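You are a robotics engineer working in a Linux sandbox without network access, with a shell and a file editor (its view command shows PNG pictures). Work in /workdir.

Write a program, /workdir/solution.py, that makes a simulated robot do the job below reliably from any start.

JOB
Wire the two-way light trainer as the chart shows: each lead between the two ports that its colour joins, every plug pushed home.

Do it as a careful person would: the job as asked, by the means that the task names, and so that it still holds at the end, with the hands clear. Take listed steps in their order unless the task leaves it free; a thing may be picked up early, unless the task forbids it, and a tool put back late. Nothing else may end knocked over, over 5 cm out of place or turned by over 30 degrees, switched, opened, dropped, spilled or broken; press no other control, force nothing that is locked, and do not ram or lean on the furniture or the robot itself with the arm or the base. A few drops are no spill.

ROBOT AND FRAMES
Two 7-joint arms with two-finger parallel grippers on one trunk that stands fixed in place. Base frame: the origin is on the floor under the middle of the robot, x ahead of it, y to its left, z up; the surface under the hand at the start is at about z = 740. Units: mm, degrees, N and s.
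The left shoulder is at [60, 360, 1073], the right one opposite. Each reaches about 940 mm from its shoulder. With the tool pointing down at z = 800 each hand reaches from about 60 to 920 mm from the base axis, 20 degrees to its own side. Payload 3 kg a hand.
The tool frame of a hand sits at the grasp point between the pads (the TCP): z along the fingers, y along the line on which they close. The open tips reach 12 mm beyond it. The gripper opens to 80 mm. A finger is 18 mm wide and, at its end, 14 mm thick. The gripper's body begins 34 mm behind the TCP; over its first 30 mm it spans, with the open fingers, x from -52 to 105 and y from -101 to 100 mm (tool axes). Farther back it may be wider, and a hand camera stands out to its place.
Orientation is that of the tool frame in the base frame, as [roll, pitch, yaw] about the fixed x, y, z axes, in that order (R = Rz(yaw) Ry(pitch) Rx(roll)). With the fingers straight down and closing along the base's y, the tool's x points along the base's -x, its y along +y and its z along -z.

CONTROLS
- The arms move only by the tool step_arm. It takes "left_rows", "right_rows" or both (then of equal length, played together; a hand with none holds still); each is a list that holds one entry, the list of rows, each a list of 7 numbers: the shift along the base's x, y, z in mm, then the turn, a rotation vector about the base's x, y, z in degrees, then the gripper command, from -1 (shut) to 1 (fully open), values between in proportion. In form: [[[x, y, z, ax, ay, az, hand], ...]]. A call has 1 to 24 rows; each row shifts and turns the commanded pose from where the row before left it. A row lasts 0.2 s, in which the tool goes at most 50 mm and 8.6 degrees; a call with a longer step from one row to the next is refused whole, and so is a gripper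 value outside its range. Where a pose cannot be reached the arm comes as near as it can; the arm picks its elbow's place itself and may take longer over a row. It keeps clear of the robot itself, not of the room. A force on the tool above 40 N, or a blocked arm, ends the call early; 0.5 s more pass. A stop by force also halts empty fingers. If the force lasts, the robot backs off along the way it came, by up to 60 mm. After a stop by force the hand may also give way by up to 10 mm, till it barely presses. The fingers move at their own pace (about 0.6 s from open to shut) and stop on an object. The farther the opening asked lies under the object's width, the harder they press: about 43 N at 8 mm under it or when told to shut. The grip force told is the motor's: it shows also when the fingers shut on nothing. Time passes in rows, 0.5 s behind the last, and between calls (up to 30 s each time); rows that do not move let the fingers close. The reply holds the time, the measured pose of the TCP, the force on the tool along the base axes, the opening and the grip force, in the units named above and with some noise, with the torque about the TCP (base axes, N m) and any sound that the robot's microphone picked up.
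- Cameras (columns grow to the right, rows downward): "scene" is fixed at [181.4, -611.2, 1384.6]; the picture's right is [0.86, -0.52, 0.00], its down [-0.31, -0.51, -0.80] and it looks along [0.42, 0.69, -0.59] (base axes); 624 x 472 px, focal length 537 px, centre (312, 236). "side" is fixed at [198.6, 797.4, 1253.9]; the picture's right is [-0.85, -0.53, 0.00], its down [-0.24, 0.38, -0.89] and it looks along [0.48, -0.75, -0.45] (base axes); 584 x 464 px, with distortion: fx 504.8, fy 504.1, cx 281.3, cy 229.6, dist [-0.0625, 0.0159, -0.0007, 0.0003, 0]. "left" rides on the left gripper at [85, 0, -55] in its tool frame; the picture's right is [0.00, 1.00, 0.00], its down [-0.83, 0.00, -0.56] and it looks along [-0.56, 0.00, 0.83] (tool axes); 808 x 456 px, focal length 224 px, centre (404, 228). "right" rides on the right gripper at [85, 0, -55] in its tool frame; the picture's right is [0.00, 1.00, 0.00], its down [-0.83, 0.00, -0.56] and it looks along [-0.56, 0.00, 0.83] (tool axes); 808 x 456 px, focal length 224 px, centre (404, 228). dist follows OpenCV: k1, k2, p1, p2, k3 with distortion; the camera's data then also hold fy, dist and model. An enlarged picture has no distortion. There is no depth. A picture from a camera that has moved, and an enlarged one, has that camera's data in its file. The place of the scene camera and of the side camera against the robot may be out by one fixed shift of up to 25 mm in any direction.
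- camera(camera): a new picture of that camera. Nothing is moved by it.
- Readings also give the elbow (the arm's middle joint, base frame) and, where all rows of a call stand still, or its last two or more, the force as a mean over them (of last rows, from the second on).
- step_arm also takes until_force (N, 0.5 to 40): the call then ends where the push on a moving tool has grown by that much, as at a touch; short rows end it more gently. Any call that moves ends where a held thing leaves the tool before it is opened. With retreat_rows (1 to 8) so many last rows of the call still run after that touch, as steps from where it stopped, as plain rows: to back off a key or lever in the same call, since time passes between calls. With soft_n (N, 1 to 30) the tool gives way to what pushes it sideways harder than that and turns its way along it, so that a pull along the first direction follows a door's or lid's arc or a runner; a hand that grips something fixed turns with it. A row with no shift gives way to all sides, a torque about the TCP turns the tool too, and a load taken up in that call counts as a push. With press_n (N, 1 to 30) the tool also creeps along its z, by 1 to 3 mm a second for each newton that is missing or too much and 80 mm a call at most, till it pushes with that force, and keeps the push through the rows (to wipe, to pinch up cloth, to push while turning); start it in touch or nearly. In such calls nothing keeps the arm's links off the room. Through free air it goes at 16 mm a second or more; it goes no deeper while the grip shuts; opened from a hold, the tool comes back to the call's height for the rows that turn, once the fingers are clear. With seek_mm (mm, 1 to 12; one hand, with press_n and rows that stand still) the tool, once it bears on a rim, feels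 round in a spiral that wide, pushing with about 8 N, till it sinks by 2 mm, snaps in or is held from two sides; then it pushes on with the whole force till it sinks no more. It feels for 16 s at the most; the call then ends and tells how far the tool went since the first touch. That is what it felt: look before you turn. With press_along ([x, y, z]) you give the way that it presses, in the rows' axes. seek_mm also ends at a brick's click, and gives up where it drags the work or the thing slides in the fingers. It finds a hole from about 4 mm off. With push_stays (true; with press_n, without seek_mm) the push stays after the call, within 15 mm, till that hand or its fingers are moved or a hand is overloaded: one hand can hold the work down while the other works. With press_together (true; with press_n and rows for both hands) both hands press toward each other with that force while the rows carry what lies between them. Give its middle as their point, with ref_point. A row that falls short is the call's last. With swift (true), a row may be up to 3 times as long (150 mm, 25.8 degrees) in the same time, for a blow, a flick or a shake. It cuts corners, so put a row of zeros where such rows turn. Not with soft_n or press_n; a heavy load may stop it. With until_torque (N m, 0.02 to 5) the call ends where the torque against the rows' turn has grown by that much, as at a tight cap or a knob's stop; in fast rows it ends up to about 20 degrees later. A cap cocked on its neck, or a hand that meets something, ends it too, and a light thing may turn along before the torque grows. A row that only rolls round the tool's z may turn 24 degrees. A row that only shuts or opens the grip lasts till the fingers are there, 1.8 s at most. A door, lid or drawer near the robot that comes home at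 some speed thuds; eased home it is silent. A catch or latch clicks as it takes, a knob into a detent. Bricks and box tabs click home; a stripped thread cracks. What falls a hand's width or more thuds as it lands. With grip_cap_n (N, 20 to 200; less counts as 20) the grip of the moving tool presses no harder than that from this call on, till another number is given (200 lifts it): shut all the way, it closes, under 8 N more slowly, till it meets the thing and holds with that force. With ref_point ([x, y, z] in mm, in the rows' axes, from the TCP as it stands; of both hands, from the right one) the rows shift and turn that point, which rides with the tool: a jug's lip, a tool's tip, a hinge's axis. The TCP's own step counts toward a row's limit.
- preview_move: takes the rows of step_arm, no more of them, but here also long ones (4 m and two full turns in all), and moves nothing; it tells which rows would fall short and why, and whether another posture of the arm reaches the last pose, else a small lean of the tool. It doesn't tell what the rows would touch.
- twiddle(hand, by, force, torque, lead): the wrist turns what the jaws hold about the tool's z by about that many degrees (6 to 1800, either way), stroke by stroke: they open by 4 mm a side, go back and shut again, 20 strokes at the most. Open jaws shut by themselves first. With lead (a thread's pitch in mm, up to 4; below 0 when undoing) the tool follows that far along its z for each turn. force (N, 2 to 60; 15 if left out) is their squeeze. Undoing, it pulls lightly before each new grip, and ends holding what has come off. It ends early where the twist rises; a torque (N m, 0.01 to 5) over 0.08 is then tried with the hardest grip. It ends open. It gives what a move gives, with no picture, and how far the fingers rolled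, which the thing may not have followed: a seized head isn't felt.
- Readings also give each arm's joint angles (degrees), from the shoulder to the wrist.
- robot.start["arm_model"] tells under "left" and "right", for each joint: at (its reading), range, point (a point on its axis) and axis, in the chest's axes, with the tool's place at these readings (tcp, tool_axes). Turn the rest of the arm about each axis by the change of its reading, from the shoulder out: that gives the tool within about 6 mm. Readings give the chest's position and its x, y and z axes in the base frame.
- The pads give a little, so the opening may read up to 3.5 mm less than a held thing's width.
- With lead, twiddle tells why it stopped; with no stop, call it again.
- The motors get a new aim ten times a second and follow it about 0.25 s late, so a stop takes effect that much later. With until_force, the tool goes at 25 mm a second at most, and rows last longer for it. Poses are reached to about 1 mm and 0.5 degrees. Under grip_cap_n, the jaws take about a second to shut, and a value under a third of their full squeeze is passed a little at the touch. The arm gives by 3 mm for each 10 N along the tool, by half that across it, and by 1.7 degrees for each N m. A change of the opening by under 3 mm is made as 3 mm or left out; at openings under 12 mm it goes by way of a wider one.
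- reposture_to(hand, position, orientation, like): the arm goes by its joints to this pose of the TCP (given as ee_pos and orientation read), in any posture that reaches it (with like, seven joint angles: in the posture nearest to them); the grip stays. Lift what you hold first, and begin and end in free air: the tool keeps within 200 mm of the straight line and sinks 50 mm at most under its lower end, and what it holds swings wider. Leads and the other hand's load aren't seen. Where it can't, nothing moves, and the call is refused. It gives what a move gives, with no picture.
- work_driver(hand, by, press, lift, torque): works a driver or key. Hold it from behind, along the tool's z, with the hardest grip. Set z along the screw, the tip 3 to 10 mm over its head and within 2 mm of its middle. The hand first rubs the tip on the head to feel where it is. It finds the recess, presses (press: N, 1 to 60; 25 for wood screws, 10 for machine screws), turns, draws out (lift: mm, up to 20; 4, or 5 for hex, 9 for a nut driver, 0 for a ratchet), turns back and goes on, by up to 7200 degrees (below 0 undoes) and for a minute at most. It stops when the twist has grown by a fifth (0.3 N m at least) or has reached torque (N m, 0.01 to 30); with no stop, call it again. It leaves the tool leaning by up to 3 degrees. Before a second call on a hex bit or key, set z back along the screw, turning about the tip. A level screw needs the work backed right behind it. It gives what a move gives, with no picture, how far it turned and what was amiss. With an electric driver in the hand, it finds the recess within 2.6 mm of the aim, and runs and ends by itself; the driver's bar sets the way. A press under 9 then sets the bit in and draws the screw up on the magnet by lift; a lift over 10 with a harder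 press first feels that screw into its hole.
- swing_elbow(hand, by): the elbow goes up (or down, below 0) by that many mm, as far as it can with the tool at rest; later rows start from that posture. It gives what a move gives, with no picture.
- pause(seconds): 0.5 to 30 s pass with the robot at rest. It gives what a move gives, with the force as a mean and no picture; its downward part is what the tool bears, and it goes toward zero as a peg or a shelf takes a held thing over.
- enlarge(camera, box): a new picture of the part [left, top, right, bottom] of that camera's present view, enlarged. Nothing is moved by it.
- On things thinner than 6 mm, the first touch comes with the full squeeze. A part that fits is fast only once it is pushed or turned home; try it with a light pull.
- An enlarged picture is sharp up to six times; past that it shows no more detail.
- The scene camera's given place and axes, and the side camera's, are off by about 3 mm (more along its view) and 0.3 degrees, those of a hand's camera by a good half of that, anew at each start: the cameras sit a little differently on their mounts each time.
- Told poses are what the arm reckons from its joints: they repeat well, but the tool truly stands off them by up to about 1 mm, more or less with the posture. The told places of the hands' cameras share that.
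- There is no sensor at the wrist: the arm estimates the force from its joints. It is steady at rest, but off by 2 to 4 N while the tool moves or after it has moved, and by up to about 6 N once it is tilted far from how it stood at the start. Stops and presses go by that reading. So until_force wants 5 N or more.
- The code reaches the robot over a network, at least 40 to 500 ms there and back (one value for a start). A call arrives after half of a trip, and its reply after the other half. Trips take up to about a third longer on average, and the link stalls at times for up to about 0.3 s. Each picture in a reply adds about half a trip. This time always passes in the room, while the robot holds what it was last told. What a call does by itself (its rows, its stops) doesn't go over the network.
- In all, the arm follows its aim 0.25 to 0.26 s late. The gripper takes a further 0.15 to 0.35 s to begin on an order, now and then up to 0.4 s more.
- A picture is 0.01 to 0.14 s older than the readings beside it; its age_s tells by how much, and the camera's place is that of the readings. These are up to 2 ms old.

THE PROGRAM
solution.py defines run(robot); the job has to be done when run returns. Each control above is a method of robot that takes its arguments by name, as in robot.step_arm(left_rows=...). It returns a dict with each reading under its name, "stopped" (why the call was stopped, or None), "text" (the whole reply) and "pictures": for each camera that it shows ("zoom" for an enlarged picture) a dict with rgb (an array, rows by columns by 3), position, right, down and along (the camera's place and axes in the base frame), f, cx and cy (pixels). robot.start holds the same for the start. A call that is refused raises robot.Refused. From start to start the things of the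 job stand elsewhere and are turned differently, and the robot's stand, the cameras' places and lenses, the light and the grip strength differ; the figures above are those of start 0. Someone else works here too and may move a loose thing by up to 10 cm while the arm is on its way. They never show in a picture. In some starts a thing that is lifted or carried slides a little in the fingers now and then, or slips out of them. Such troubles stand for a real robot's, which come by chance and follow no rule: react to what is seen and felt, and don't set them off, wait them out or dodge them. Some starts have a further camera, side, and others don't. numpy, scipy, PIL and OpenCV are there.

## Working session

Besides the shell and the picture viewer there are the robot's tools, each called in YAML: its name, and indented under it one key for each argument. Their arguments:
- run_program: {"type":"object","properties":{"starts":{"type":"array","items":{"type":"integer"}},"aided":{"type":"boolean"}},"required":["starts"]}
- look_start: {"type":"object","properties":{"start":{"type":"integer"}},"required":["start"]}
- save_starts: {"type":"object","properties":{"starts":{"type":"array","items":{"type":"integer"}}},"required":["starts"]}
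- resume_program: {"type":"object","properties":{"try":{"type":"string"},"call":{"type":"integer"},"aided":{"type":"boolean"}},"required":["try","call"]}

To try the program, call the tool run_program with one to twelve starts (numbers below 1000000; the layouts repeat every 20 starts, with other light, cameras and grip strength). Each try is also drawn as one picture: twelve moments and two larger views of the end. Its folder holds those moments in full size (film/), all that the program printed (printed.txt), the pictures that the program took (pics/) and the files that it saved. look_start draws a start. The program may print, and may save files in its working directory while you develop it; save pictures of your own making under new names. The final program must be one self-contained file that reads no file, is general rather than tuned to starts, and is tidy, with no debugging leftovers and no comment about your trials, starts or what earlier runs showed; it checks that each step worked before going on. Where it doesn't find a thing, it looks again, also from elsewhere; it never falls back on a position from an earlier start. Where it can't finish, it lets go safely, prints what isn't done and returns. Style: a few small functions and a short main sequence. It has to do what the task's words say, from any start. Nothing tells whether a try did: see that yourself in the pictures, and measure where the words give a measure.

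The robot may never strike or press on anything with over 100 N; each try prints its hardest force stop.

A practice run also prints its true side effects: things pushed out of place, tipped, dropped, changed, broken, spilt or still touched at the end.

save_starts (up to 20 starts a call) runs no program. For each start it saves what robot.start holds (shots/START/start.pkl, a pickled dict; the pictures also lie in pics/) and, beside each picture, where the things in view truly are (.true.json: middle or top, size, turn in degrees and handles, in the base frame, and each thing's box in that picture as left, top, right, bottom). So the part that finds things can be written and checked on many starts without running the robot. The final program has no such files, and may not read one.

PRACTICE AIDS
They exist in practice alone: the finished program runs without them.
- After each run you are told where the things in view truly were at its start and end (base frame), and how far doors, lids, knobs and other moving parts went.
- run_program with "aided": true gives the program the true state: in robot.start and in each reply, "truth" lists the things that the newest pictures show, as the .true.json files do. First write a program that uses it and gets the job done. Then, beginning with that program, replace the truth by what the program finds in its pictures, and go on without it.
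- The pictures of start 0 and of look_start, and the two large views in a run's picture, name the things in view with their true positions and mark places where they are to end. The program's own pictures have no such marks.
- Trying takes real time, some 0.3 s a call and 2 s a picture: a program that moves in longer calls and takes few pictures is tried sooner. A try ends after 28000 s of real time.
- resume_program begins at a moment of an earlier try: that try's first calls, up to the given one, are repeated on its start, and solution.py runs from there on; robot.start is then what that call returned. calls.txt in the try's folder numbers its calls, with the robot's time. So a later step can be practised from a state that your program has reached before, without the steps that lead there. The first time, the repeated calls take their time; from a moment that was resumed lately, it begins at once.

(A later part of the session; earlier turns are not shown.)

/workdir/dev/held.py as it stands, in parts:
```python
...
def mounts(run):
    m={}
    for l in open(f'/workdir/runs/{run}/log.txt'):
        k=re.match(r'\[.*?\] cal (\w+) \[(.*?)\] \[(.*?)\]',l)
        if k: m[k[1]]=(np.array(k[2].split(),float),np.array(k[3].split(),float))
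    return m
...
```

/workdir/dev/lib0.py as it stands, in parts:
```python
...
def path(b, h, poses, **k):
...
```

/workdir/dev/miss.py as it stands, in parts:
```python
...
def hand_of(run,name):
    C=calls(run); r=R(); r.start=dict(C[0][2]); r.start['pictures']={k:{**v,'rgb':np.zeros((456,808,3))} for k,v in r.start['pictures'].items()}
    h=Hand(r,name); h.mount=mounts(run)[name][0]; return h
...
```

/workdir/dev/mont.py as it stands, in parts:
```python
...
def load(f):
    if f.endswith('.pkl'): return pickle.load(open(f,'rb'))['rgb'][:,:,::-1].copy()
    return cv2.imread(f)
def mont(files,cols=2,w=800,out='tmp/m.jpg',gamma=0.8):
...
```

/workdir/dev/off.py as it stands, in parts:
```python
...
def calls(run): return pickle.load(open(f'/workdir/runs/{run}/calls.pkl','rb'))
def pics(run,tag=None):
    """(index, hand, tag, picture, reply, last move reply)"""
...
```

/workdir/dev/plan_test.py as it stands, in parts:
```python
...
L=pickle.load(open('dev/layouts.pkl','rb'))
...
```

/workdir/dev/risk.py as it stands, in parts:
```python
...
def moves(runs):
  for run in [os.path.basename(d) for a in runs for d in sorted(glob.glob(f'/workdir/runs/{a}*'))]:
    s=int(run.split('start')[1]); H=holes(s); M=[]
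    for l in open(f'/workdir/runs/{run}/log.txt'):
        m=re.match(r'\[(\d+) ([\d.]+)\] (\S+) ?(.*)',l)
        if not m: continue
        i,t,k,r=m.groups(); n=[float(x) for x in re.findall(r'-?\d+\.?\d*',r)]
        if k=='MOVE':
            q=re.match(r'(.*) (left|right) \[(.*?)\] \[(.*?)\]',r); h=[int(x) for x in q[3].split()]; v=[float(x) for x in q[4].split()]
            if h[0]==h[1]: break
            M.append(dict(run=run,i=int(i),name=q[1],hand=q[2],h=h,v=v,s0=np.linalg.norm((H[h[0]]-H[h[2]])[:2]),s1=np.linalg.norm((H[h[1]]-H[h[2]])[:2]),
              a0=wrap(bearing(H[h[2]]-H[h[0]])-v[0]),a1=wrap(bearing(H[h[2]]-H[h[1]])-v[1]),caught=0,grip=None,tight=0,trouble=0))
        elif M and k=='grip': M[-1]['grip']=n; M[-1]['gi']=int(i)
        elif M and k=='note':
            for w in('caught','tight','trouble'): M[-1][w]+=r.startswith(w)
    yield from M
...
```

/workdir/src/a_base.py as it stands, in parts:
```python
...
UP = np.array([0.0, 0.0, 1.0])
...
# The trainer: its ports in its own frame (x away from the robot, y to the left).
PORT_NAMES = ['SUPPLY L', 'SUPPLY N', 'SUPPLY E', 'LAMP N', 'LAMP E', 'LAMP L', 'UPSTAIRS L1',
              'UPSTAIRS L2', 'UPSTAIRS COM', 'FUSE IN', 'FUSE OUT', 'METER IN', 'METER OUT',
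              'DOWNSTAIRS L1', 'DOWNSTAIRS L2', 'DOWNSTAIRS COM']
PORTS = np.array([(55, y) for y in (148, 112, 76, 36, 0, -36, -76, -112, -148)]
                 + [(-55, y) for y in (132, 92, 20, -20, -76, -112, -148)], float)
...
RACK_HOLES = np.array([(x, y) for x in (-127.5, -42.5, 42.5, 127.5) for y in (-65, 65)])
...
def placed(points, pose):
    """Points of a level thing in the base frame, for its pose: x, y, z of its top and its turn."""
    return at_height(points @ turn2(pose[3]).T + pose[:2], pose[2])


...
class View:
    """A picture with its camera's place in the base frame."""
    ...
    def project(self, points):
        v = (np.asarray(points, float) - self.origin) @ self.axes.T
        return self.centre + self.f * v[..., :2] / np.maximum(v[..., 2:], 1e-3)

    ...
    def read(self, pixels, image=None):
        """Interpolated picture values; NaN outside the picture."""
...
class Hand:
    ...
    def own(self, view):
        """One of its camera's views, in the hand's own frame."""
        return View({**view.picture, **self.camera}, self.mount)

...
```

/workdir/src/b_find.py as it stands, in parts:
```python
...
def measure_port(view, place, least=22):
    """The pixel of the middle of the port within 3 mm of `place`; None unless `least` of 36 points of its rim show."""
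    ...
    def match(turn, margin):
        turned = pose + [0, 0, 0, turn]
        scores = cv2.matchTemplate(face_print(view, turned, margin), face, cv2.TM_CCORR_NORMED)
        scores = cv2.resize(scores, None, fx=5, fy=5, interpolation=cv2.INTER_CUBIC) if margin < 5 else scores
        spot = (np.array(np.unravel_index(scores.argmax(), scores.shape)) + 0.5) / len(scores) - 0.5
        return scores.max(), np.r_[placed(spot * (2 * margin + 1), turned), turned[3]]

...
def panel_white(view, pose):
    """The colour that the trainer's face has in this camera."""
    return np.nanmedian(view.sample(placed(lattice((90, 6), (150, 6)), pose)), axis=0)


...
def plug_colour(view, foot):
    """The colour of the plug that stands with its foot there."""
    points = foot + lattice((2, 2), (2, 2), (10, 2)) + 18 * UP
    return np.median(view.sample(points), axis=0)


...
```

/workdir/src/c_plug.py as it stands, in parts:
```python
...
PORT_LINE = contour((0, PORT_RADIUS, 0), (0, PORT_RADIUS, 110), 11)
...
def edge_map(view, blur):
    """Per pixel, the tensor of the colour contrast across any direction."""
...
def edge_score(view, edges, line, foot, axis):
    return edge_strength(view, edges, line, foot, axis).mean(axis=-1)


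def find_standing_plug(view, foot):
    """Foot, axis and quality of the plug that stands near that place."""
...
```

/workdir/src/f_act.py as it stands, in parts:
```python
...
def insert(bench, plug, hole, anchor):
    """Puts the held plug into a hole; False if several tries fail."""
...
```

```bash
cd /workdir
cat dev/audit_test.py dev/miss.py; grep -h "stand" runs/025_start{30,32}/log.txt | head -8; grep "leads\|cal " runs/025_start30/log.txt
```

```text
# per audit picture: gap, scores, colour distances
import sys; sys.path.insert(0,'/workdir/dev')
from miss import *
SH='SL SN SE LN LE LL U1 U2 UC FI FO MI MO D1 D2 DC'.split()
OWN=dict(zip(range(16),'brn blu grn blu grn pur blk yel pur brn red red ora blk yel ora'.split())); ROW='red grn blk brn blu ora pur yel'.split()
for run in sys.argv[1:]:
    P=pics(run); M=mounts(run); L=open(f'/workdir/runs/{run}/log.txt').read()
    white={p[1]:panel_white(View(p[3],M[p[1]][0]),M[p[1]][1]) for p in P if p[2]=='cal'}
    racks=[np.array(m.split(),float) for m in re.findall(r'\] rack \[(.*?)\]',L)][:2]; cols=[]
    for p,r in zip([p for p in P if p[2]=='rack'],racks):
        v=View(p[3],M[p[1]][0]); c=[plug_colour(v,f) for f in placed(RACK_HOLES,[r[0],r[1],762,r[2]])]
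        cols+=list(tint(np.reshape(c,(-1,2,3)).mean(1),white[p[1]]))
    cols=np.array(cols+[tint(np.ones(3),np.ones(3))]); names=ROW+['wht']
    first=int(re.search(r'\[(\d+) [\d.]+\] audit',L)[1]); print('==',run)
    for p in [p for p in P if p[2]=='audit' and p[0]<=first]:
        v=View(p[3],M[p[1]][0]); m=re.search(r'\[%d [\d.]+\] follow \[(.*?)\]'%p[0],L); T=np.array(m[1].split(),float)
        G=re.findall(r'\[%d [\d.]+\] gap (\S+) (\S+) (\S+) \[(.*?)\]'%p[0],L); half=[k for k in range(16) if (PORTS[k,1]>=0)==(p[1]=='left')]
        out=[]
        # pose is logged too coarsely: refine the turn by the rims
        e=edge_map(v,1.0); T=max((T+[0,0,0,d] for d in np.arange(-.006,.0061,.001)),key=lambda q:edge_score(v,e,PORT_LINE,placed(PORTS,q),UP).sum())
        for k in half:
            log=[]; g['dlog']=lambda *a:log.append(a); port=placed(PORTS,T)[k]; gap=seat_gap(v,port); _,gp,f,r,_=log[0]
            with np.errstate(all='ignore'):
                t=tint(plug_colour(v,port),white[p[1]]); d=np.linalg.norm(cols-t,axis=1); ok=names[d.argmin()]==OWN[k]
            if not(ok and gp<.9 and r>.6 and f>.5) and np.isfinite(t).all(): out.append(f'{SH[k]} {gp:.1f}/{f:.2f}/{r:.2f} {names[d.argmin()] if not ok else ""}')
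        print(p[0],p[1][0],'; '.join(out))
# overlay estimates on miss pictures: miss.py run idx...
import sys; sys.path.insert(0,'/workdir/dev')
from held import *; from mont import mont
g=src(); g['dlog']=lambda *a:None; globals().update({k:v for k,v in g.items() if k[0]!='_' and k not in('pose',)})
class R: pass
def hand_of(run,name):
    C=calls(run); r=R(); r.start=dict(C[0][2]); r.start['pictures']={k:{**v,'rgb':np.zeros((456,808,3))} for k,v in r.start['pictures'].items()}
    h=Hand(r,name); h.mount=mounts(run)[name][0]; return h
if __name__=='__main__':
  ims=[]
  for a in sys.argv[1:]:
    if ':' in a: run,a=a.split(':'); P=pics(run); L=open(f'/workdir/runs/{run}/log.txt').read().splitlines()
    k=min(range(len(P)),key=lambda k:abs(P[k][0]-int(a))+999*(P[k][2]!='miss')); miss=P[k]; first=[p for p in P[:k] if p[2]=='first'][-1]; second=P[k-1]
    h=hand_of(run,miss[1]); z=np.mean([m[1][2] for m in mounts(run).values()])
    tip=[np.array(re.findall(r'\[(.*?)\]',l)[-1].split(),float) for l in L if re.match(r'\[%d .*fit'%second[0],l)][0]
    pos,rot=pose(miss[5],miss[1]); guess=at_height(pos+rot.apply(tip),z)
    v=View(first[3],h.mount); port=v.on_level(measure_port(v,guess),z)
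    for p in (first,second,miss):
        v=View(p[3],h.mount); o=h.own(v); im=p[3]['rgb'][:,:,::-1].copy(); c=(o.project(tip)).astype(int); x0,y0=c[0]-60,c[1]-50
        if p is first: y0=int(v.project(port)[1])-30
        im=cv2.resize(im[y0:y0+120,x0:x0+120],None,fx=4,fy=4,interpolation=cv2.INTER_CUBIC); f=lambda q:tuple(int(x) for x in (q-[x0,y0])*4)
        cv2.drawMarker(im,f(o.project(tip)),(0,0,255),cv2.MARKER_CROSS,14,1)
        for t in range(0,360,20): cv2.circle(im,f(v.project(port+7.5*heading(t))),1,(0,255,0),-1)
        cv2.drawMarker(im,f(v.project(port)),(0,255,0),cv2.MARKER_TILTED_CROSS,10,1)
        pos,rot=pose(p[5],p[1]); print(p[0],p[2],'cam in hand',rot.inv().apply(p[3]['position']-pos),rot.inv().apply(p[3]['right']),'port in hand',rot.inv().apply(port-pos),'tip',tip)
        ims.append(im)
    print('start cam',h.camera['position'],h.camera['right'],h.mount)
  mont(ims,6,270,out='/workdir/tmp/a.jpg',gamma=.7)
[28 84.8] stand [-1.4  1.4  0. ] [ 0.86 -3.43] 0.74 True
[53 138.2] stand [0.6 2.  0. ] [1.72 1.72] 0.76 True
[80 197.4] stand [-0.8 -0.2  0. ] [0.   0.86] 0.66 True
[104 249.5] stand [-0.2 -1.2  0. ] [0.   3.43] 0.72 True
[155 347.3] stand [-0.8 -0.8  0. ] [ 0.   -0.86] 0.63 True
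[180 399.6] stand [-0.4  0.2  0. ] [0.86 0.  ] 0.69 True
[206 451.6] stand [-0.4 -0.4  0. ] [-0.86 -1.72] 0.69 True
[230 504.1] stand [-0.6 -0.8  0. ] [-2.57  1.72] 0.64 True
[9 14.1] cal left [-0.72  1.86 -1.95  0.05  0.1  -0.04] [693.4   17.44 779.73  -0.07] 0.16 [16, 16, 15, 16]
[22 41.1] cal right [-0.62  2.77  0.18 -0.01 -0.02  0.06] [693.3   17.57 780.38  -0.07] 0.07 [16, 15, 15, 16]
[25 49.4] leads [3 4 1 6 2 7 0 5] [(0, 9), (1, 3), (2, 4), (5, 8), (6, 13), (7, 14), (10, 11), (12, 15)] [0.04 0.5  0.48 0.13 0.03 0.21 0.37 0.39]
```

```bash
cd /workdir && cat dev/held.py && cat > dev/colours.py <<'E'
# raw plug colours (over panel white) at the survey, at rack grasps and at the audit
import sys; sys.path.insert(0,'/workdir/dev')
from miss import *
import risk
OWN=dict(zip(range(16),'brn blu grn blu grn pur blk yel pur brn red red ora blk yel ora'.split())); ROW='red grn blk brn blu ora pur yel'.split()
D=[]
for run in [os.path.basename(d) for d in sorted(glob.glob('/workdir/runs/025*'))]:
    P=pics(run); M=mounts(run); L=open(f'/workdir/runs/{run}/log.txt').read()
    white={p[1]:panel_white(View(p[3],M[p[1]][0]),M[p[1]][1]) for p in P if p[2]=='cal'}
    racks=[np.array(m.split(),float) for m in re.findall(r'\] rack \[(.*?)\]',L)][:2]; cols=[]; H=[]
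    for p,r in zip([p for p in P if p[2]=='rack'],racks):
        v=View(p[3],M[p[1]][0]); F=placed(RACK_HOLES,[r[0],r[1],762,r[2]]); H+=list(F); c=[plug_colour(v,f) for f in F]
        cols+=list(np.reshape(c,(-1,2,3)).mean(1)/white[p[1]])
    mv=[m for m in risk.moves([run]) if m['h'][0]>15 and m['grip'] and m['grip'][0]>8]
    for m in mv:
        p=[p for p in P if p[2]=='pre' and p[0]>m['i']][0]; v=View(p[3],M[p[1]][0]); f=find_standing_plug(v,H[m['h'][0]-16])[0]
        D.append((run,p[0],'pre',(m['h'][0]-16)//2,plug_colour(v,f)/white[p[1]],np.array(cols)))
    for p in [p for p in P if p[2]=='audit'][:6]:
        v=View(p[3],M[p[1]][0]); m=re.search(r'\[%d [\d.]+\] follow \[(.*?)\]'%p[0],L); T=np.array(m[1].split(),float)
        e=edge_map(v,1.0); T=max((T+[0,0,0,d] for d in np.arange(-.006,.0061,.001)),key=lambda q:edge_score(v,e,PORT_LINE,placed(PORTS,q),UP).sum())
        for k in range(16):
            if (PORTS[k,1]>=0)==(p[1]=='left'):
                port=placed(PORTS,T)[k]; c=plug_colour(v,port)/white[p[1]]
                if np.isfinite(c).all(): D.append((run,p[0],'empty' if measure_port(v,port,31) is not None else 'audit',ROW.index(OWN[k]),c,np.array(cols)))
pickle.dump(D,open('/workdir/tmp/colours.pkl','wb'))
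E
OMP_NUM_THREADS=1 python3 dev/colours.py 2>&1 | tail -3; cat > tmp/c2.py <<'E'
import pickle,numpy as np
np.set_printoptions(precision=2,suppress=True,linewidth=200)
D=pickle.load(open('tmp/colours.pkl','rb')); ROW='red grn blk brn blu ora pur yel'.split()
def tint(c):
    r,g,b=np.moveaxis(np.log(150*c+4),-1,0); return np.stack([r-g,g-b,.6*np.maximum.reduce([r,g,b])],-1)
for k,n in enumerate(ROW):
    S=np.array([d[5][k] for d in D if d[2]=='pre' and d[3]==k])
    print(n,'survey',np.median(S,0),end=' ')
    for t in('pre','audit','empty'):
        X=[d for d in D if d[2]==t and d[3]==k]
        if X: print(t,len(X),np.median([d[4] for d in X],0),'d',np.percentile([np.linalg.norm(tint(d[4])-tint(d[5][k])) for d in X],[5,50,90,100]),end=' ')
    print()
E
python3 tmp/c2.py
```

```text
import sys,time,re; sys.path.insert(0,'/workdir/dev')
from off import *; from viz import *
from scipy.spatial.transform import Rotation as Rot
def mounts(run):
    m={}
    for l in open(f'/workdir/runs/{run}/log.txt'):
        k=re.match(r'\[.*?\] cal (\w+) \[(.*?)\] \[(.*?)\]',l)
        if k: m[k[1]]=(np.array(k[2].split(),float),np.array(k[3].split(),float))
    return m
def true_plug(truth,pos):
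    P=[x for x in truth if x['name'].endswith('plug')]
    if not P: return None
    p=min(P,key=lambda x:np.linalg.norm(np.array(x['centre'])-pos)); c=np.array(p['centre'])
    if np.linalg.norm(c-pos)>70: return None
    L=[x for x in truth if x['name']==p['name'].replace('plug','lead')]
    ax=np.array([0,0,1.])
    if L:
        k=np.array(L[0]['corners']); k=k[np.argmin(np.linalg.norm(k-c,axis=1))]; ax=(k-c)/np.linalg.norm(k-c)
        h=np.linalg.norm(ax[:2])
        if h>0.03: t=np.radians(p['tilt']); ax=np.r_[ax[:2]/h*np.sin(t),np.cos(t)]
    return p['name'][:-5],c,ax,p['tilt']
def pose(st,h): return np.array(st[h+'_ee_pos']),Rot.from_euler('xyz',st[h+'_orientation'],degrees=True)
def pairs(run):
    M=mounts(run); P=pics(run); z=np.mean([m[1][2] for m in M.values()])
    for a,b in zip(P,P[1:]):
        if a[2]=='first' and b[2]=='second': yield run,b[0],b[1],a,b,M[b[1]][0],z
red survey [0.58 0.21 0.16] pre 24 [0.41 0.14 0.11] d [0.16 0.27 0.37 0.41] audit 40 [0.47 0.17 0.16] d [0.16 0.24 0.32 0.39] 
grn survey [0.27 0.49 0.29] pre 24 [0.14 0.31 0.16] d [0.23 0.38 0.5  0.51] audit 43 [0.25 0.5  0.3 ] d [0.09 0.27 0.41 0.79] 
blk survey [0.19 0.18 0.19] pre 24 [0.12 0.11 0.11] d [0.12 0.26 0.4  0.45] audit 41 [0.2 0.2 0.2] d [0.04 0.11 0.19 1.32] 
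brn survey [0.45 0.28 0.17] pre 24 [0.3  0.19 0.13] d [0.18 0.27 0.36 0.37] audit 31 [0.43 0.29 0.21] d [0.14 0.23 0.31 0.8 ] empty 3 [1.1  1.09 1.07] d [0.74 0.82 0.82 0.83] 
blu survey [0.19 0.24 0.43] pre 23 [0.09 0.15 0.31] d [0.18 0.33 0.5  0.61] audit 40 [0.24 0.36 0.67] d [0.24 0.35 0.52 1.39] empty 1 [1.22 1.21 1.18] d [0.82 0.82 0.82 0.82] 
ora survey [0.66 0.32 0.15] pre 24 [0.43 0.19 0.05] d [0.23 0.45 0.61 0.64] audit 36 [0.63 0.33 0.15] d [0.07 0.15 0.43 0.91] empty 2 [1.04 1.02 1.  ] d [0.91 0.91 0.92 0.92] 
pur survey [0.32 0.19 0.44] pre 24 [0.17 0.1  0.25] d [0.24 0.36 0.42 0.46] audit 43 [0.44 0.27 0.55] d [0.09 0.21 0.34 2.3 ] 
yel survey [0.64 0.5  0.1 ] pre 22 [0.38 0.3  0.06] d [0.24 0.36 0.48 0.55] audit 40 [0.69 0.54 0.16] d [0.13 0.37 0.46 0.64] empty 4 [0.82 0.8  0.78] d [1.22 1.24 1.25 1.25] 
```

```bash
cd /workdir && cat > dev/swings.py <<'E'
import sys,re; sys.path.insert(0,'/workdir/dev')
from off import *
from collections import defaultdict
SH='SL SN SE LN LE LL U1 U2 UC FI FO MI MO D1 D2 DC'.split()+['r']*16
N={'SUPPLY L':'brn','SUPPLY N':'blu','SUPPLY E':'grn','LAMP L':'pur','UPSTAIRS L1':'blk','UPSTAIRS L2':'yel','FUSE OUT':'red','METER OUT':'ora'}
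S=defaultdict(list); odd=[]
for d in [d for a in sys.argv[1:] for d in sorted(glob.glob(f'/workdir/runs/{a}*'))]:
    M=[]
    for l in open(d+'/log.txt'):
        m=re.match(r'\[(\d+) ([\d.]+)\] (\S+) ?(.*)',l)
        if not m: continue
        i,t,k,r=m.groups(); n=[float(x) for x in re.findall(r'-?\d+\.?\d*',r)]
        if k=='MOVE': q=re.match(r'(.*) (left|right) \[(.*?)\]',r); M.append([N[q[1].split(' - ')[0]],SH[int(q[3].split()[1])],[],''])
        elif k=='fit': M[-1][2].append(n[0]); M[-1][3]+=f' {i}:{n[0]:.0f}/{n[5]:.2f}'+('' if r[0]=='T' else '!')
        elif k=='note' and r.startswith('upr'): M[-1][3]+=' U'
        elif k=='push': M[-1][3]+=' p'
        elif k=='enter' and n[0]<1: M[-1][3]+=' m'
    for c,p,s,t in M:
        if s: S[c].append(s[:2])
        if s and (max(np.abs(s))>6): odd.append(f'{d[14:].replace("_start",":")} {c} {p}{t[:150]}')
for c,v in S.items(): v=np.array([x for x in v if len(x)==2]); print(c,len(v),'median',np.median(v,0),'iqr',np.percentile(v[:,1],[5,25,75,95]),'|diff|',np.percentile(abs(v[:,0]-v[:,1]),[50,90]))
print('\n'.join(odd))
E
python3 dev/swings.py 025
```

```text
blu 34 median [-0.76 -0.47] iqr [-3.82 -3.3   2.8   4.48] |diff| [0.25 0.5 ]
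grn 28 median [-2.04 -0.79] iqr [-3.93 -3.35  3.32  6.62] |diff| [0.25 0.58]
yel 23 median [-0.44 -0.19] iqr [-4.32 -3.44  3.    6.96] |diff| [0.25 0.45]
blk 43 median [0.05 0.26] iqr [-3.18 -0.52  1.49  6.35] |diff| [0.25 0.5 ]
brn 23 median [-0.11  0.13] iqr [-4.38 -2.64  3.05  4.25] |diff| [0.25 0.5 ]
pur 24 median [1.75 2.19] iqr [-3.71 -2.92  3.23  9.84] |diff| [ 0.38 11.55]
ora 24 median [1.12 1.25] iqr [-3.63 -0.78  3.4   4.43] |diff| [0.25 0.5 ]
red 24 median [2.27 2.46] iqr [-2.11  0.02  3.07  4.37] |diff| [0.25 0.5 ]
025:21 blu LN 158:0/1.33 160:13/1.23 m U 168:-8/1.22 170:-11/1.07 m 178:-7/1.33 180:-7/1.26 p
025:21 grn LE 225:36/1.29 227:36/1.27 m U 236:8/1.21 238:8/1.22 p
025:21 pur UC 336:-4/0.93 338:-31/0.50! p
025:28 blk D1 277:7/1.07 279:7/1.16 p
025:30 grn LE 113:7/1.24 115:7/1.14 p
025:30 pur LL 318:8/1.30 320:23/1.19 m U 329:-6/1.25 331:-6/1.31 p
025:31 yel D2 188:9/1.24 190:7/1.20 m 199:10/1.20 201:11/1.21 m U 210:8/1.26 212:8/1.21 p
025:31 blk D1 261:8/1.14 263:8/1.20 p
025:32 brn FI 367:4/1.12 369:8/1.15 m U 379:5/1.28 381:6/1.28 m 390:6/0.75! 394:-34/0.73! 397:-19/0.50! p
025:33 pur UC 325:8/1.18 327:10/1.15 m 336:3/1.08 338:-13/0.86 U 346:3/0.90 348:10/1.00 m U 358:0/0.96 360:-2/0.89 p
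025:34 blk MI 260:11/1.12 262:12/1.18 p
025:34 ora MO 359:6/1.26 361:6/1.23 p
025:34 pur UC 384:-4/1.20 386:8/1.12 U 396:-8/1.10 398:5/1.26 U 406:-10/1.15 408:4/1.19 U 416:-12/0.99 418:1/1.16 426:10/0.95 428:6/1.08 U 437:-15/1.09 439:-6/1.21
025:35 pur UC 484:-1/1.28 486:10/1.11 m U 494:-5/1.21 496:6/1.27 m U 506:-8/1.21 508:-7/1.15 p
025:36 pur UC 326:-4/1.10 328:5/1.15 U 338:-2/1.19 340:6/1.17 m U 349:-6/1.26 351:7/1.12 U 360:-9/1.29 362:-2/1.16 372:-8/1.21 374:4/1.15 U 384:-9/1.26 386:-10/1.1
025:36 ora MO 532:-24/0.87 534:-24/0.92 p p p p p p p 558:35/1.23 561:37/1.19 m U 569:7/1.17 571:7/1.13 m 579:10/1.14 581:10/1.17 p
025:36 brn FI 630:-16/1.14 633:-14/1.02 643:3/1.15! 647:3/1.17 650:4/1.15 p
025:39 yel D2 206:8/1.22 208:8/1.18 p
```

```bash
cd /workdir && cat > dev/fitview.py <<'E'
# crops of aim pictures round the held plug: fitview.py run:idx ...   (idx = call of the 'second' picture)
import sys; sys.path.insert(0,'/workdir/dev')
from miss import *
ims=[]
for a in sys.argv[1:]:
    if ':' in a: run,a=a.split(':'); P=pics(run); L=open(f'/workdir/runs/{run}/log.txt').read().splitlines()
    k=min(range(len(P)),key=lambda k:abs(P[k][0]-int(a))+999*(P[k][2]!='second')); h=hand_of(run,P[k][1])
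    tips=[np.array(re.findall(r'\[(.*?)\]',l)[-1].split(),float) for p in P[k-1:k+1] for l in L if re.match(r'\[%d .*fit'%p[0],l)]
    for p in P[k-2:k+1]:
        o=h.own(View(p[3],h.mount)); im=p[3]['rgb'][:,:,::-1].copy(); c=o.project(tips[0]).astype(int); x0,y0=c[0]-60,max(c[1]-50,0)
        im=cv2.resize(im[y0:y0+170,x0:x0+120],None,fx=3,fy=3,interpolation=cv2.INTER_CUBIC); f=lambda q:tuple(int(x) for x in (q-[x0,y0])*3)
        for t,col in zip(tips,((0,0,255),(0,255,0))): cv2.drawMarker(im,f(o.project(t)+[14,0]),col,cv2.MARKER_CROSS,14,1)
        ims.append(im)
mont(ims,6,270,out='/workdir/tmp/a.jpg',gamma=.7)
E
OMP_NUM_THREADS=1 python3 dev/fitview.py 025_start34:386 398 025_start35:486 025_start30:320
```

```text
(no output)
```

View /workdir/tmp/a.jpg

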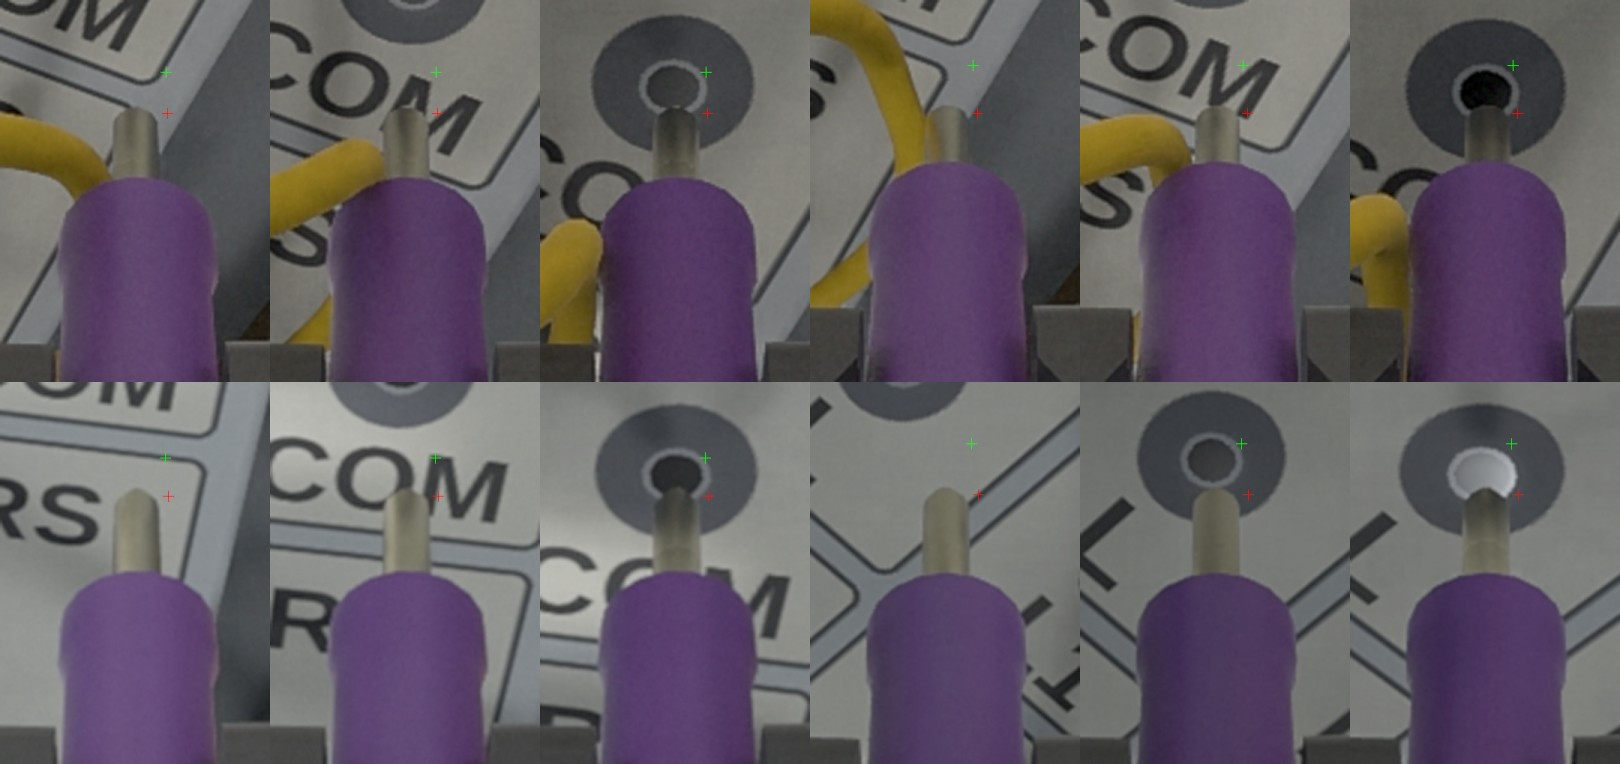

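```bash
cd /workdir
export OMP_NUM_THREADS=1; python3 dev/plan_test.py v 1 12 | cut -c1-260; grep -h "rack \|chart \|cal \|order" runs/025_start21/log.txt | head -7; python3 -c "
import pickle;L=pickle.load(open('dev/layouts.pkl','rb'));print(L[1]);print(L[12])"
```

```text
1 20 [131.3 128.7] 41s hook 1.0 
  red 2.2: l r>FO y-84>59 a-6>35 l4 s184 t0 h0.0 | r r>MI y-54>111 a-32>-27 l4 s170 t175 h0.0 
  black 2.4: l r>SE y-102>52 a12>17 l4 s159 t0 h0.0 | l r>U1 y-90>-246 a-21>-31 l4 s-166 t-176 h0.0 | l SE>D1 y-92>-25 a-5>18 l4 s90 t-63 h0.0 
  blue 4.6: r r>DC y100>-66 a-10>-14 l4 s-170 t-0 h0.0 | r r>MO y96>-49 a5>-47 l4 s-197 t-249 h0.0 | r DC>LN y102>188 a-19>12 l4 s117 t-101 h0.0 
  green 2.7: r r>SE y235>119 a35>-18 l4 s-169 t-0 h0.0 | l r>LE y-46>-241 a-32>-35 l4 s-198 t-201 h0.0 
  blue 1.6: l MO>SN y39>-125 a-18>29 l4 s-117 t-171 h0.0 
  brown 2.4: l r>SL y-88>-14 a-2>44 l4 s120 t0 h0.0 | l r>FI y-147>38 a-4>-37 l4 s152 t119 h0.0 
  yellow 24.8: r r>UC y85>-11 a5>-20 l4 s-121 t-0 h0.0 | r r>D2 y49>-49 a100>24 l-11 s-173 t-249 h1.0 | r UC>U2 y181>125 a-26>48 l4 s18 t-157 h0.0 
  purple 5.0: r r>UC y95>37 a-5>-88 l4 s-141 t-0 h0.0 | r r>LL y109>217 a20>46 l4 s135 t161 h0.0 
  orange 3.1: r r>DC y104>-54 a-14>7 l4 s-137 t-0 h0.0 | r r>MO y132>-49 a0>-47 l4 s-229 t-277 h0.0
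12 20 [144.6 138.7] 32s hook 0.2 
  green 2.9: l r>FI y-91>57 a1>22 l4 s168 t0 h0.0 | l r>SE y-78>-196 a-24>-15 l18 s-110 t-101 h0.0 
  blue 5.9: r r>D1 y82>-72 a8>-35 l4 s-197 t-0 h0.0 | r r>LN y47>220 a26>2 l18 s149 t124 h0.0 | l D1>SN y18>-62 a23>-32 l-11 s-136 t-66 h0.0 
  green 0.9: r FI>LE y-22>61 a-9>24 l-4 s117 t50 h0.0 
  yellow 7.9: r r>U2 y35>-54 a55>8 l-11 s-137 t-0 h0.0 | r r>D2 y165>-3 a-31>-1 l24 s-138 t-107 h0.0 
  black 4.9: l r>FI y-90>33 a0>13 l4 s136 t0 h0.0 | l r>MI y-100>-228 a-34>-47 l11 s-140 t-153 h0.1 | r FI>U1 y-46>128 a-48>7 l4 s229 t131 h0.0 | r MI>D1 y-53>36 a8>-40 l4 s41 t124 h0.0 
  brown 23.8: l r>SL y-42>37 a-48>15 l-11 s142 t0 h0.0 | l r>FI y-195>-27 a66>31 l24 s132 t97 h0.0 
  purple 6.7: r r>UC y95>207 a-5>78 l11 s195 t0 h0.0 | r r>LL y81>215 a24>51 l11 s161 t188 h0.0 
  orange 2.2: r r>DC y82>-54 a8>-7 l4 s-151 t-0 h0.0 | r r>MO y166>-68 a-47>-26 l4 s-213 t-192 h0.0 
  red 3.5: l r>FO y-91>54 a1>58 l4 s201 t0 h0.0 | l r>MI y-92>48 a23>37 l4 s154 t168 h0.0
[9 17.8] cal left [-0.97  0.16 -0.29  0.09 -0.24  0.37] [ 473.44 -125.33  779.82   -0.11] 0.21 [16, 16, 15, 16]
[11 24.2] chart 15.87 [ 763.64 -211.19  832.09    2.71   30.      0.04] 0.66
[13 28.9] rack [551.94 155.67   0.01] 0.41
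[22 48.5] cal right [ 3.52 -0.56  0.74 -0.33  0.11 -0.16] [ 472.42 -125.66  780.35   -0.12] 0.32 [16, 15, 15, 16]
[24 53.1] rack [ 550.43 -445.24   -0.  ] 0.43
[25 58.0] order 292.76 287.92
[387 952.0] rack [551.18 155.07   0.01] 0.41
{'x0': 424.0, 'yc': -146.0, 'trainer': array([ 4.75258585e+02, -1.26337962e+02,  7.80000000e+02, -1.16362435e-01]), 'chart': array([ 7.59000000e+02, -2.12000000e+02,  8.30000000e+02,  5.23598776e-02])}
{'x0': 624.0, 'yc': -46.0, 'trainer': array([ 7.31264057e+02, -5.79960914e+01,  7.80000000e+02, -7.34904688e-02]), 'chart': array([990.,   2., 830.,   0.])}
```

look_start:
  start: 12

```text
clock: 0.0
left_ee_pos: [518.2, 153.8, 1089.4]
left_orientation: [-180.0, 0.0, 180.0]
left_contact_force: [0.0, 0.0, 0.0]
left_moment: [0.0, 0.0, 0.0]
left_grip_width: 80.0
left_finger_force: 0.0
left_joint angles: [18.9, -8.5, 5.2, 125.5, 0.8, 62.9, 23.6]
left_elbow: [90.0, 342.0, 1398.2]
right_ee_pos: [637.6, -258.6, 1077.5]
right_orientation: [180.0, 0.0, -179.9]
right_contact_force: [0.0, 0.0, 0.0]
right_moment: [0.0, 0.0, 0.0]
right_grip_width: 80.0
right_finger_force: 0.0
right_joint angles: [5.0, 6.3, 5.1, 109.6, -0.6, 64.1, 10.3]
right_elbow: [175.9, -342.0, 1378.1]
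chest position: [-0.0, 0.0, 1072.9]
chest axes: [[1.0, 0.0004, 0.0], [-0.0004, 1.0, 0.0], [0.0, 0.0, 1.0]]
pictures: runs/026_start12/pics/000_scene.png, runs/026_start12/pics/000_right.png, runs/026_start12/pics/000_left.png, runs/026_start12/pics/000_side.png
```

View /workdir/runs/026_start12/pics/000_scene.png

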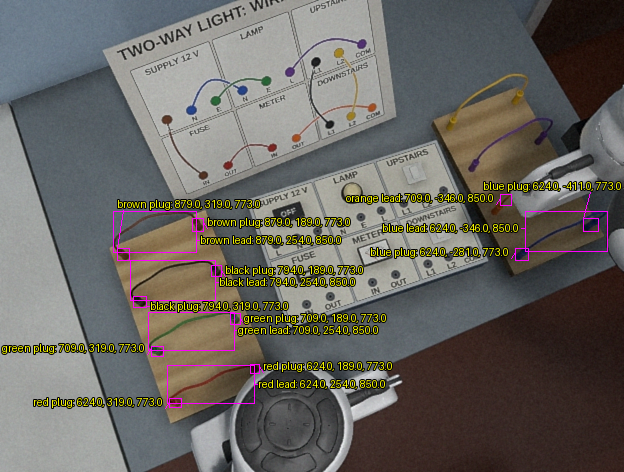

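```bash
cd /workdir && cat > tmp/f.py <<'E'
import sys; sys.path.insert(0,'/workdir/dev')
from off import *
from scipy.spatial.transform import Rotation as Rot
R=[]
for d in sorted(glob.glob('/workdir/runs/025*')):
    C=calls(os.path.basename(d)); seq=[]
    for i,c in enumerate(C):
        if c[3]=='release' and c[0]=='step_arm':
            h='left' if 'left_rows' in c[1] else 'right'; r=c[2]; rot=Rot.from_euler('xyz',r[h+'_orientation'],degrees=True)
            x=rot.apply([1,0,0]); x[2]=0; x/=np.linalg.norm(x); f=np.array(r[h+'_contact_force'])
            seq.append([f@x,f@np.cross([0,0,1],x),f[2]])
        elif seq:
            if c[3]=='after' and len(seq)==4: R.append(seq)
            elif c[3]=='caught': print(d[-2:],i,np.array(seq).round(0).tolist())
            seq=[]
R=np.array(R); print(R.shape)
for k,n in enumerate(['open','low','back','risen']): print(n,*[np.percentile(R[:,k,j],[0,5,50,95,100]).round(1) for j in range(3)])
E
python3 tmp/f.py; grep -n "glide\|until_force" old/src_022/f_act.py | head -5
```

```text
17 447 [[0.0, 1.0, 0.0], [2.0, -1.0, -2.0], [-3.0, 1.0, -2.0], [-4.0, 2.0, -5.0]]
21 492 [[1.0, 2.0, 2.0], [1.0, 1.0, -2.0], [-1.0, 1.0, -4.0], [-2.0, 1.0, -5.0]]
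21 601 [[1.0, 0.0, 1.0], [1.0, 1.0, -2.0], [-4.0, -1.0, -4.0], [0.0, -1.0, -0.0]]
30 302 [[1.0, -3.0, 1.0], [0.0, -0.0, -2.0], [-6.0, -0.0, -1.0], [-2.0, -2.0, 2.0]]
30 390 [[-4.0, 0.0, 1.0], [-1.0, 3.0, -2.0], [-4.0, 3.0, -4.0], [-4.0, 3.0, -5.0]]
31 422 [[0.0, 0.0, 3.0], [-0.0, 0.0, -2.0], [-2.0, -0.0, 0.0], [-3.0, 0.0, 1.0]]
33 433 [[1.0, 3.0, 3.0], [0.0, 3.0, 1.0], [-3.0, 3.0, -1.0], [-2.0, 2.0, -1.0]]
33 512 [[-1.0, -0.0, 1.0], [-0.0, -1.0, -1.0], [-5.0, -0.0, -1.0], [-7.0, 2.0, -4.0]]
34 503 [[-1.0, 1.0, 0.0], [-2.0, -0.0, -3.0], [-4.0, 1.0, -5.0], [-2.0, -0.0, -4.0]]
34 533 [[1.0, 1.0, -0.0], [1.0, 1.0, -8.0], [-5.0, 1.0, -5.0], [-4.0, 1.0, -6.0]]
35 238 [[1.0, 1.0, -1.0], [2.0, 0.0, -2.0], [0.0, -0.0, -2.0], [-2.0, 2.0, -4.0]]
36 395 [[1.0, -1.0, 2.0], [1.0, -1.0, 0.0], [-3.0, 0.0, -2.0], [-3.0, 0.0, -2.0]]
38 242 [[0.0, -1.0, 0.0], [-0.0, -1.0, -1.0], [-6.0, -1.0, -1.0], [-5.0, 0.0, -4.0]]
38 511 [[1.0, -2.0, 1.0], [1.0, -1.0, -1.0], [-4.0, -0.0, -2.0], [-4.0, 1.0, -4.0]]
(222, 4, 3)
open [-2.7 -2.  -0.3  1.4  3.2] [-5.1 -2.1  0.   2.   2.9] [-6.  -0.9  1.   2.7  4.8]
low [-3.5 -1.9 -0.1  1.8  3.4] [-4.1 -2.   0.1  1.6  2.9] [-4.5 -3.6 -0.9  1.   2.1]
back [-8.1 -4.6 -0.7  1.3  3. ] [-3.  -2.  -0.   1.6  3. ] [-5.3 -3.  -1.   1.1  2.9]
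risen [-3.1 -2.1 -0.1  1.5  3.5] [-3.1 -1.9 -0.   1.7  2.9] [-4.  -3.  -0.9  0.9  2.4]
141:    plug.bring(port - depth * UP, stride=2.5, until_force=12)
174:                stride=2.5, until_force=26)
223:    hand.glide([low], 14)
225:        hand.glide([low + shift, low + shift + 6 * UP], force + 2)
226:        if hand.glide([at_height(hand.pos, TRAVEL_Z - 45)], force):
```

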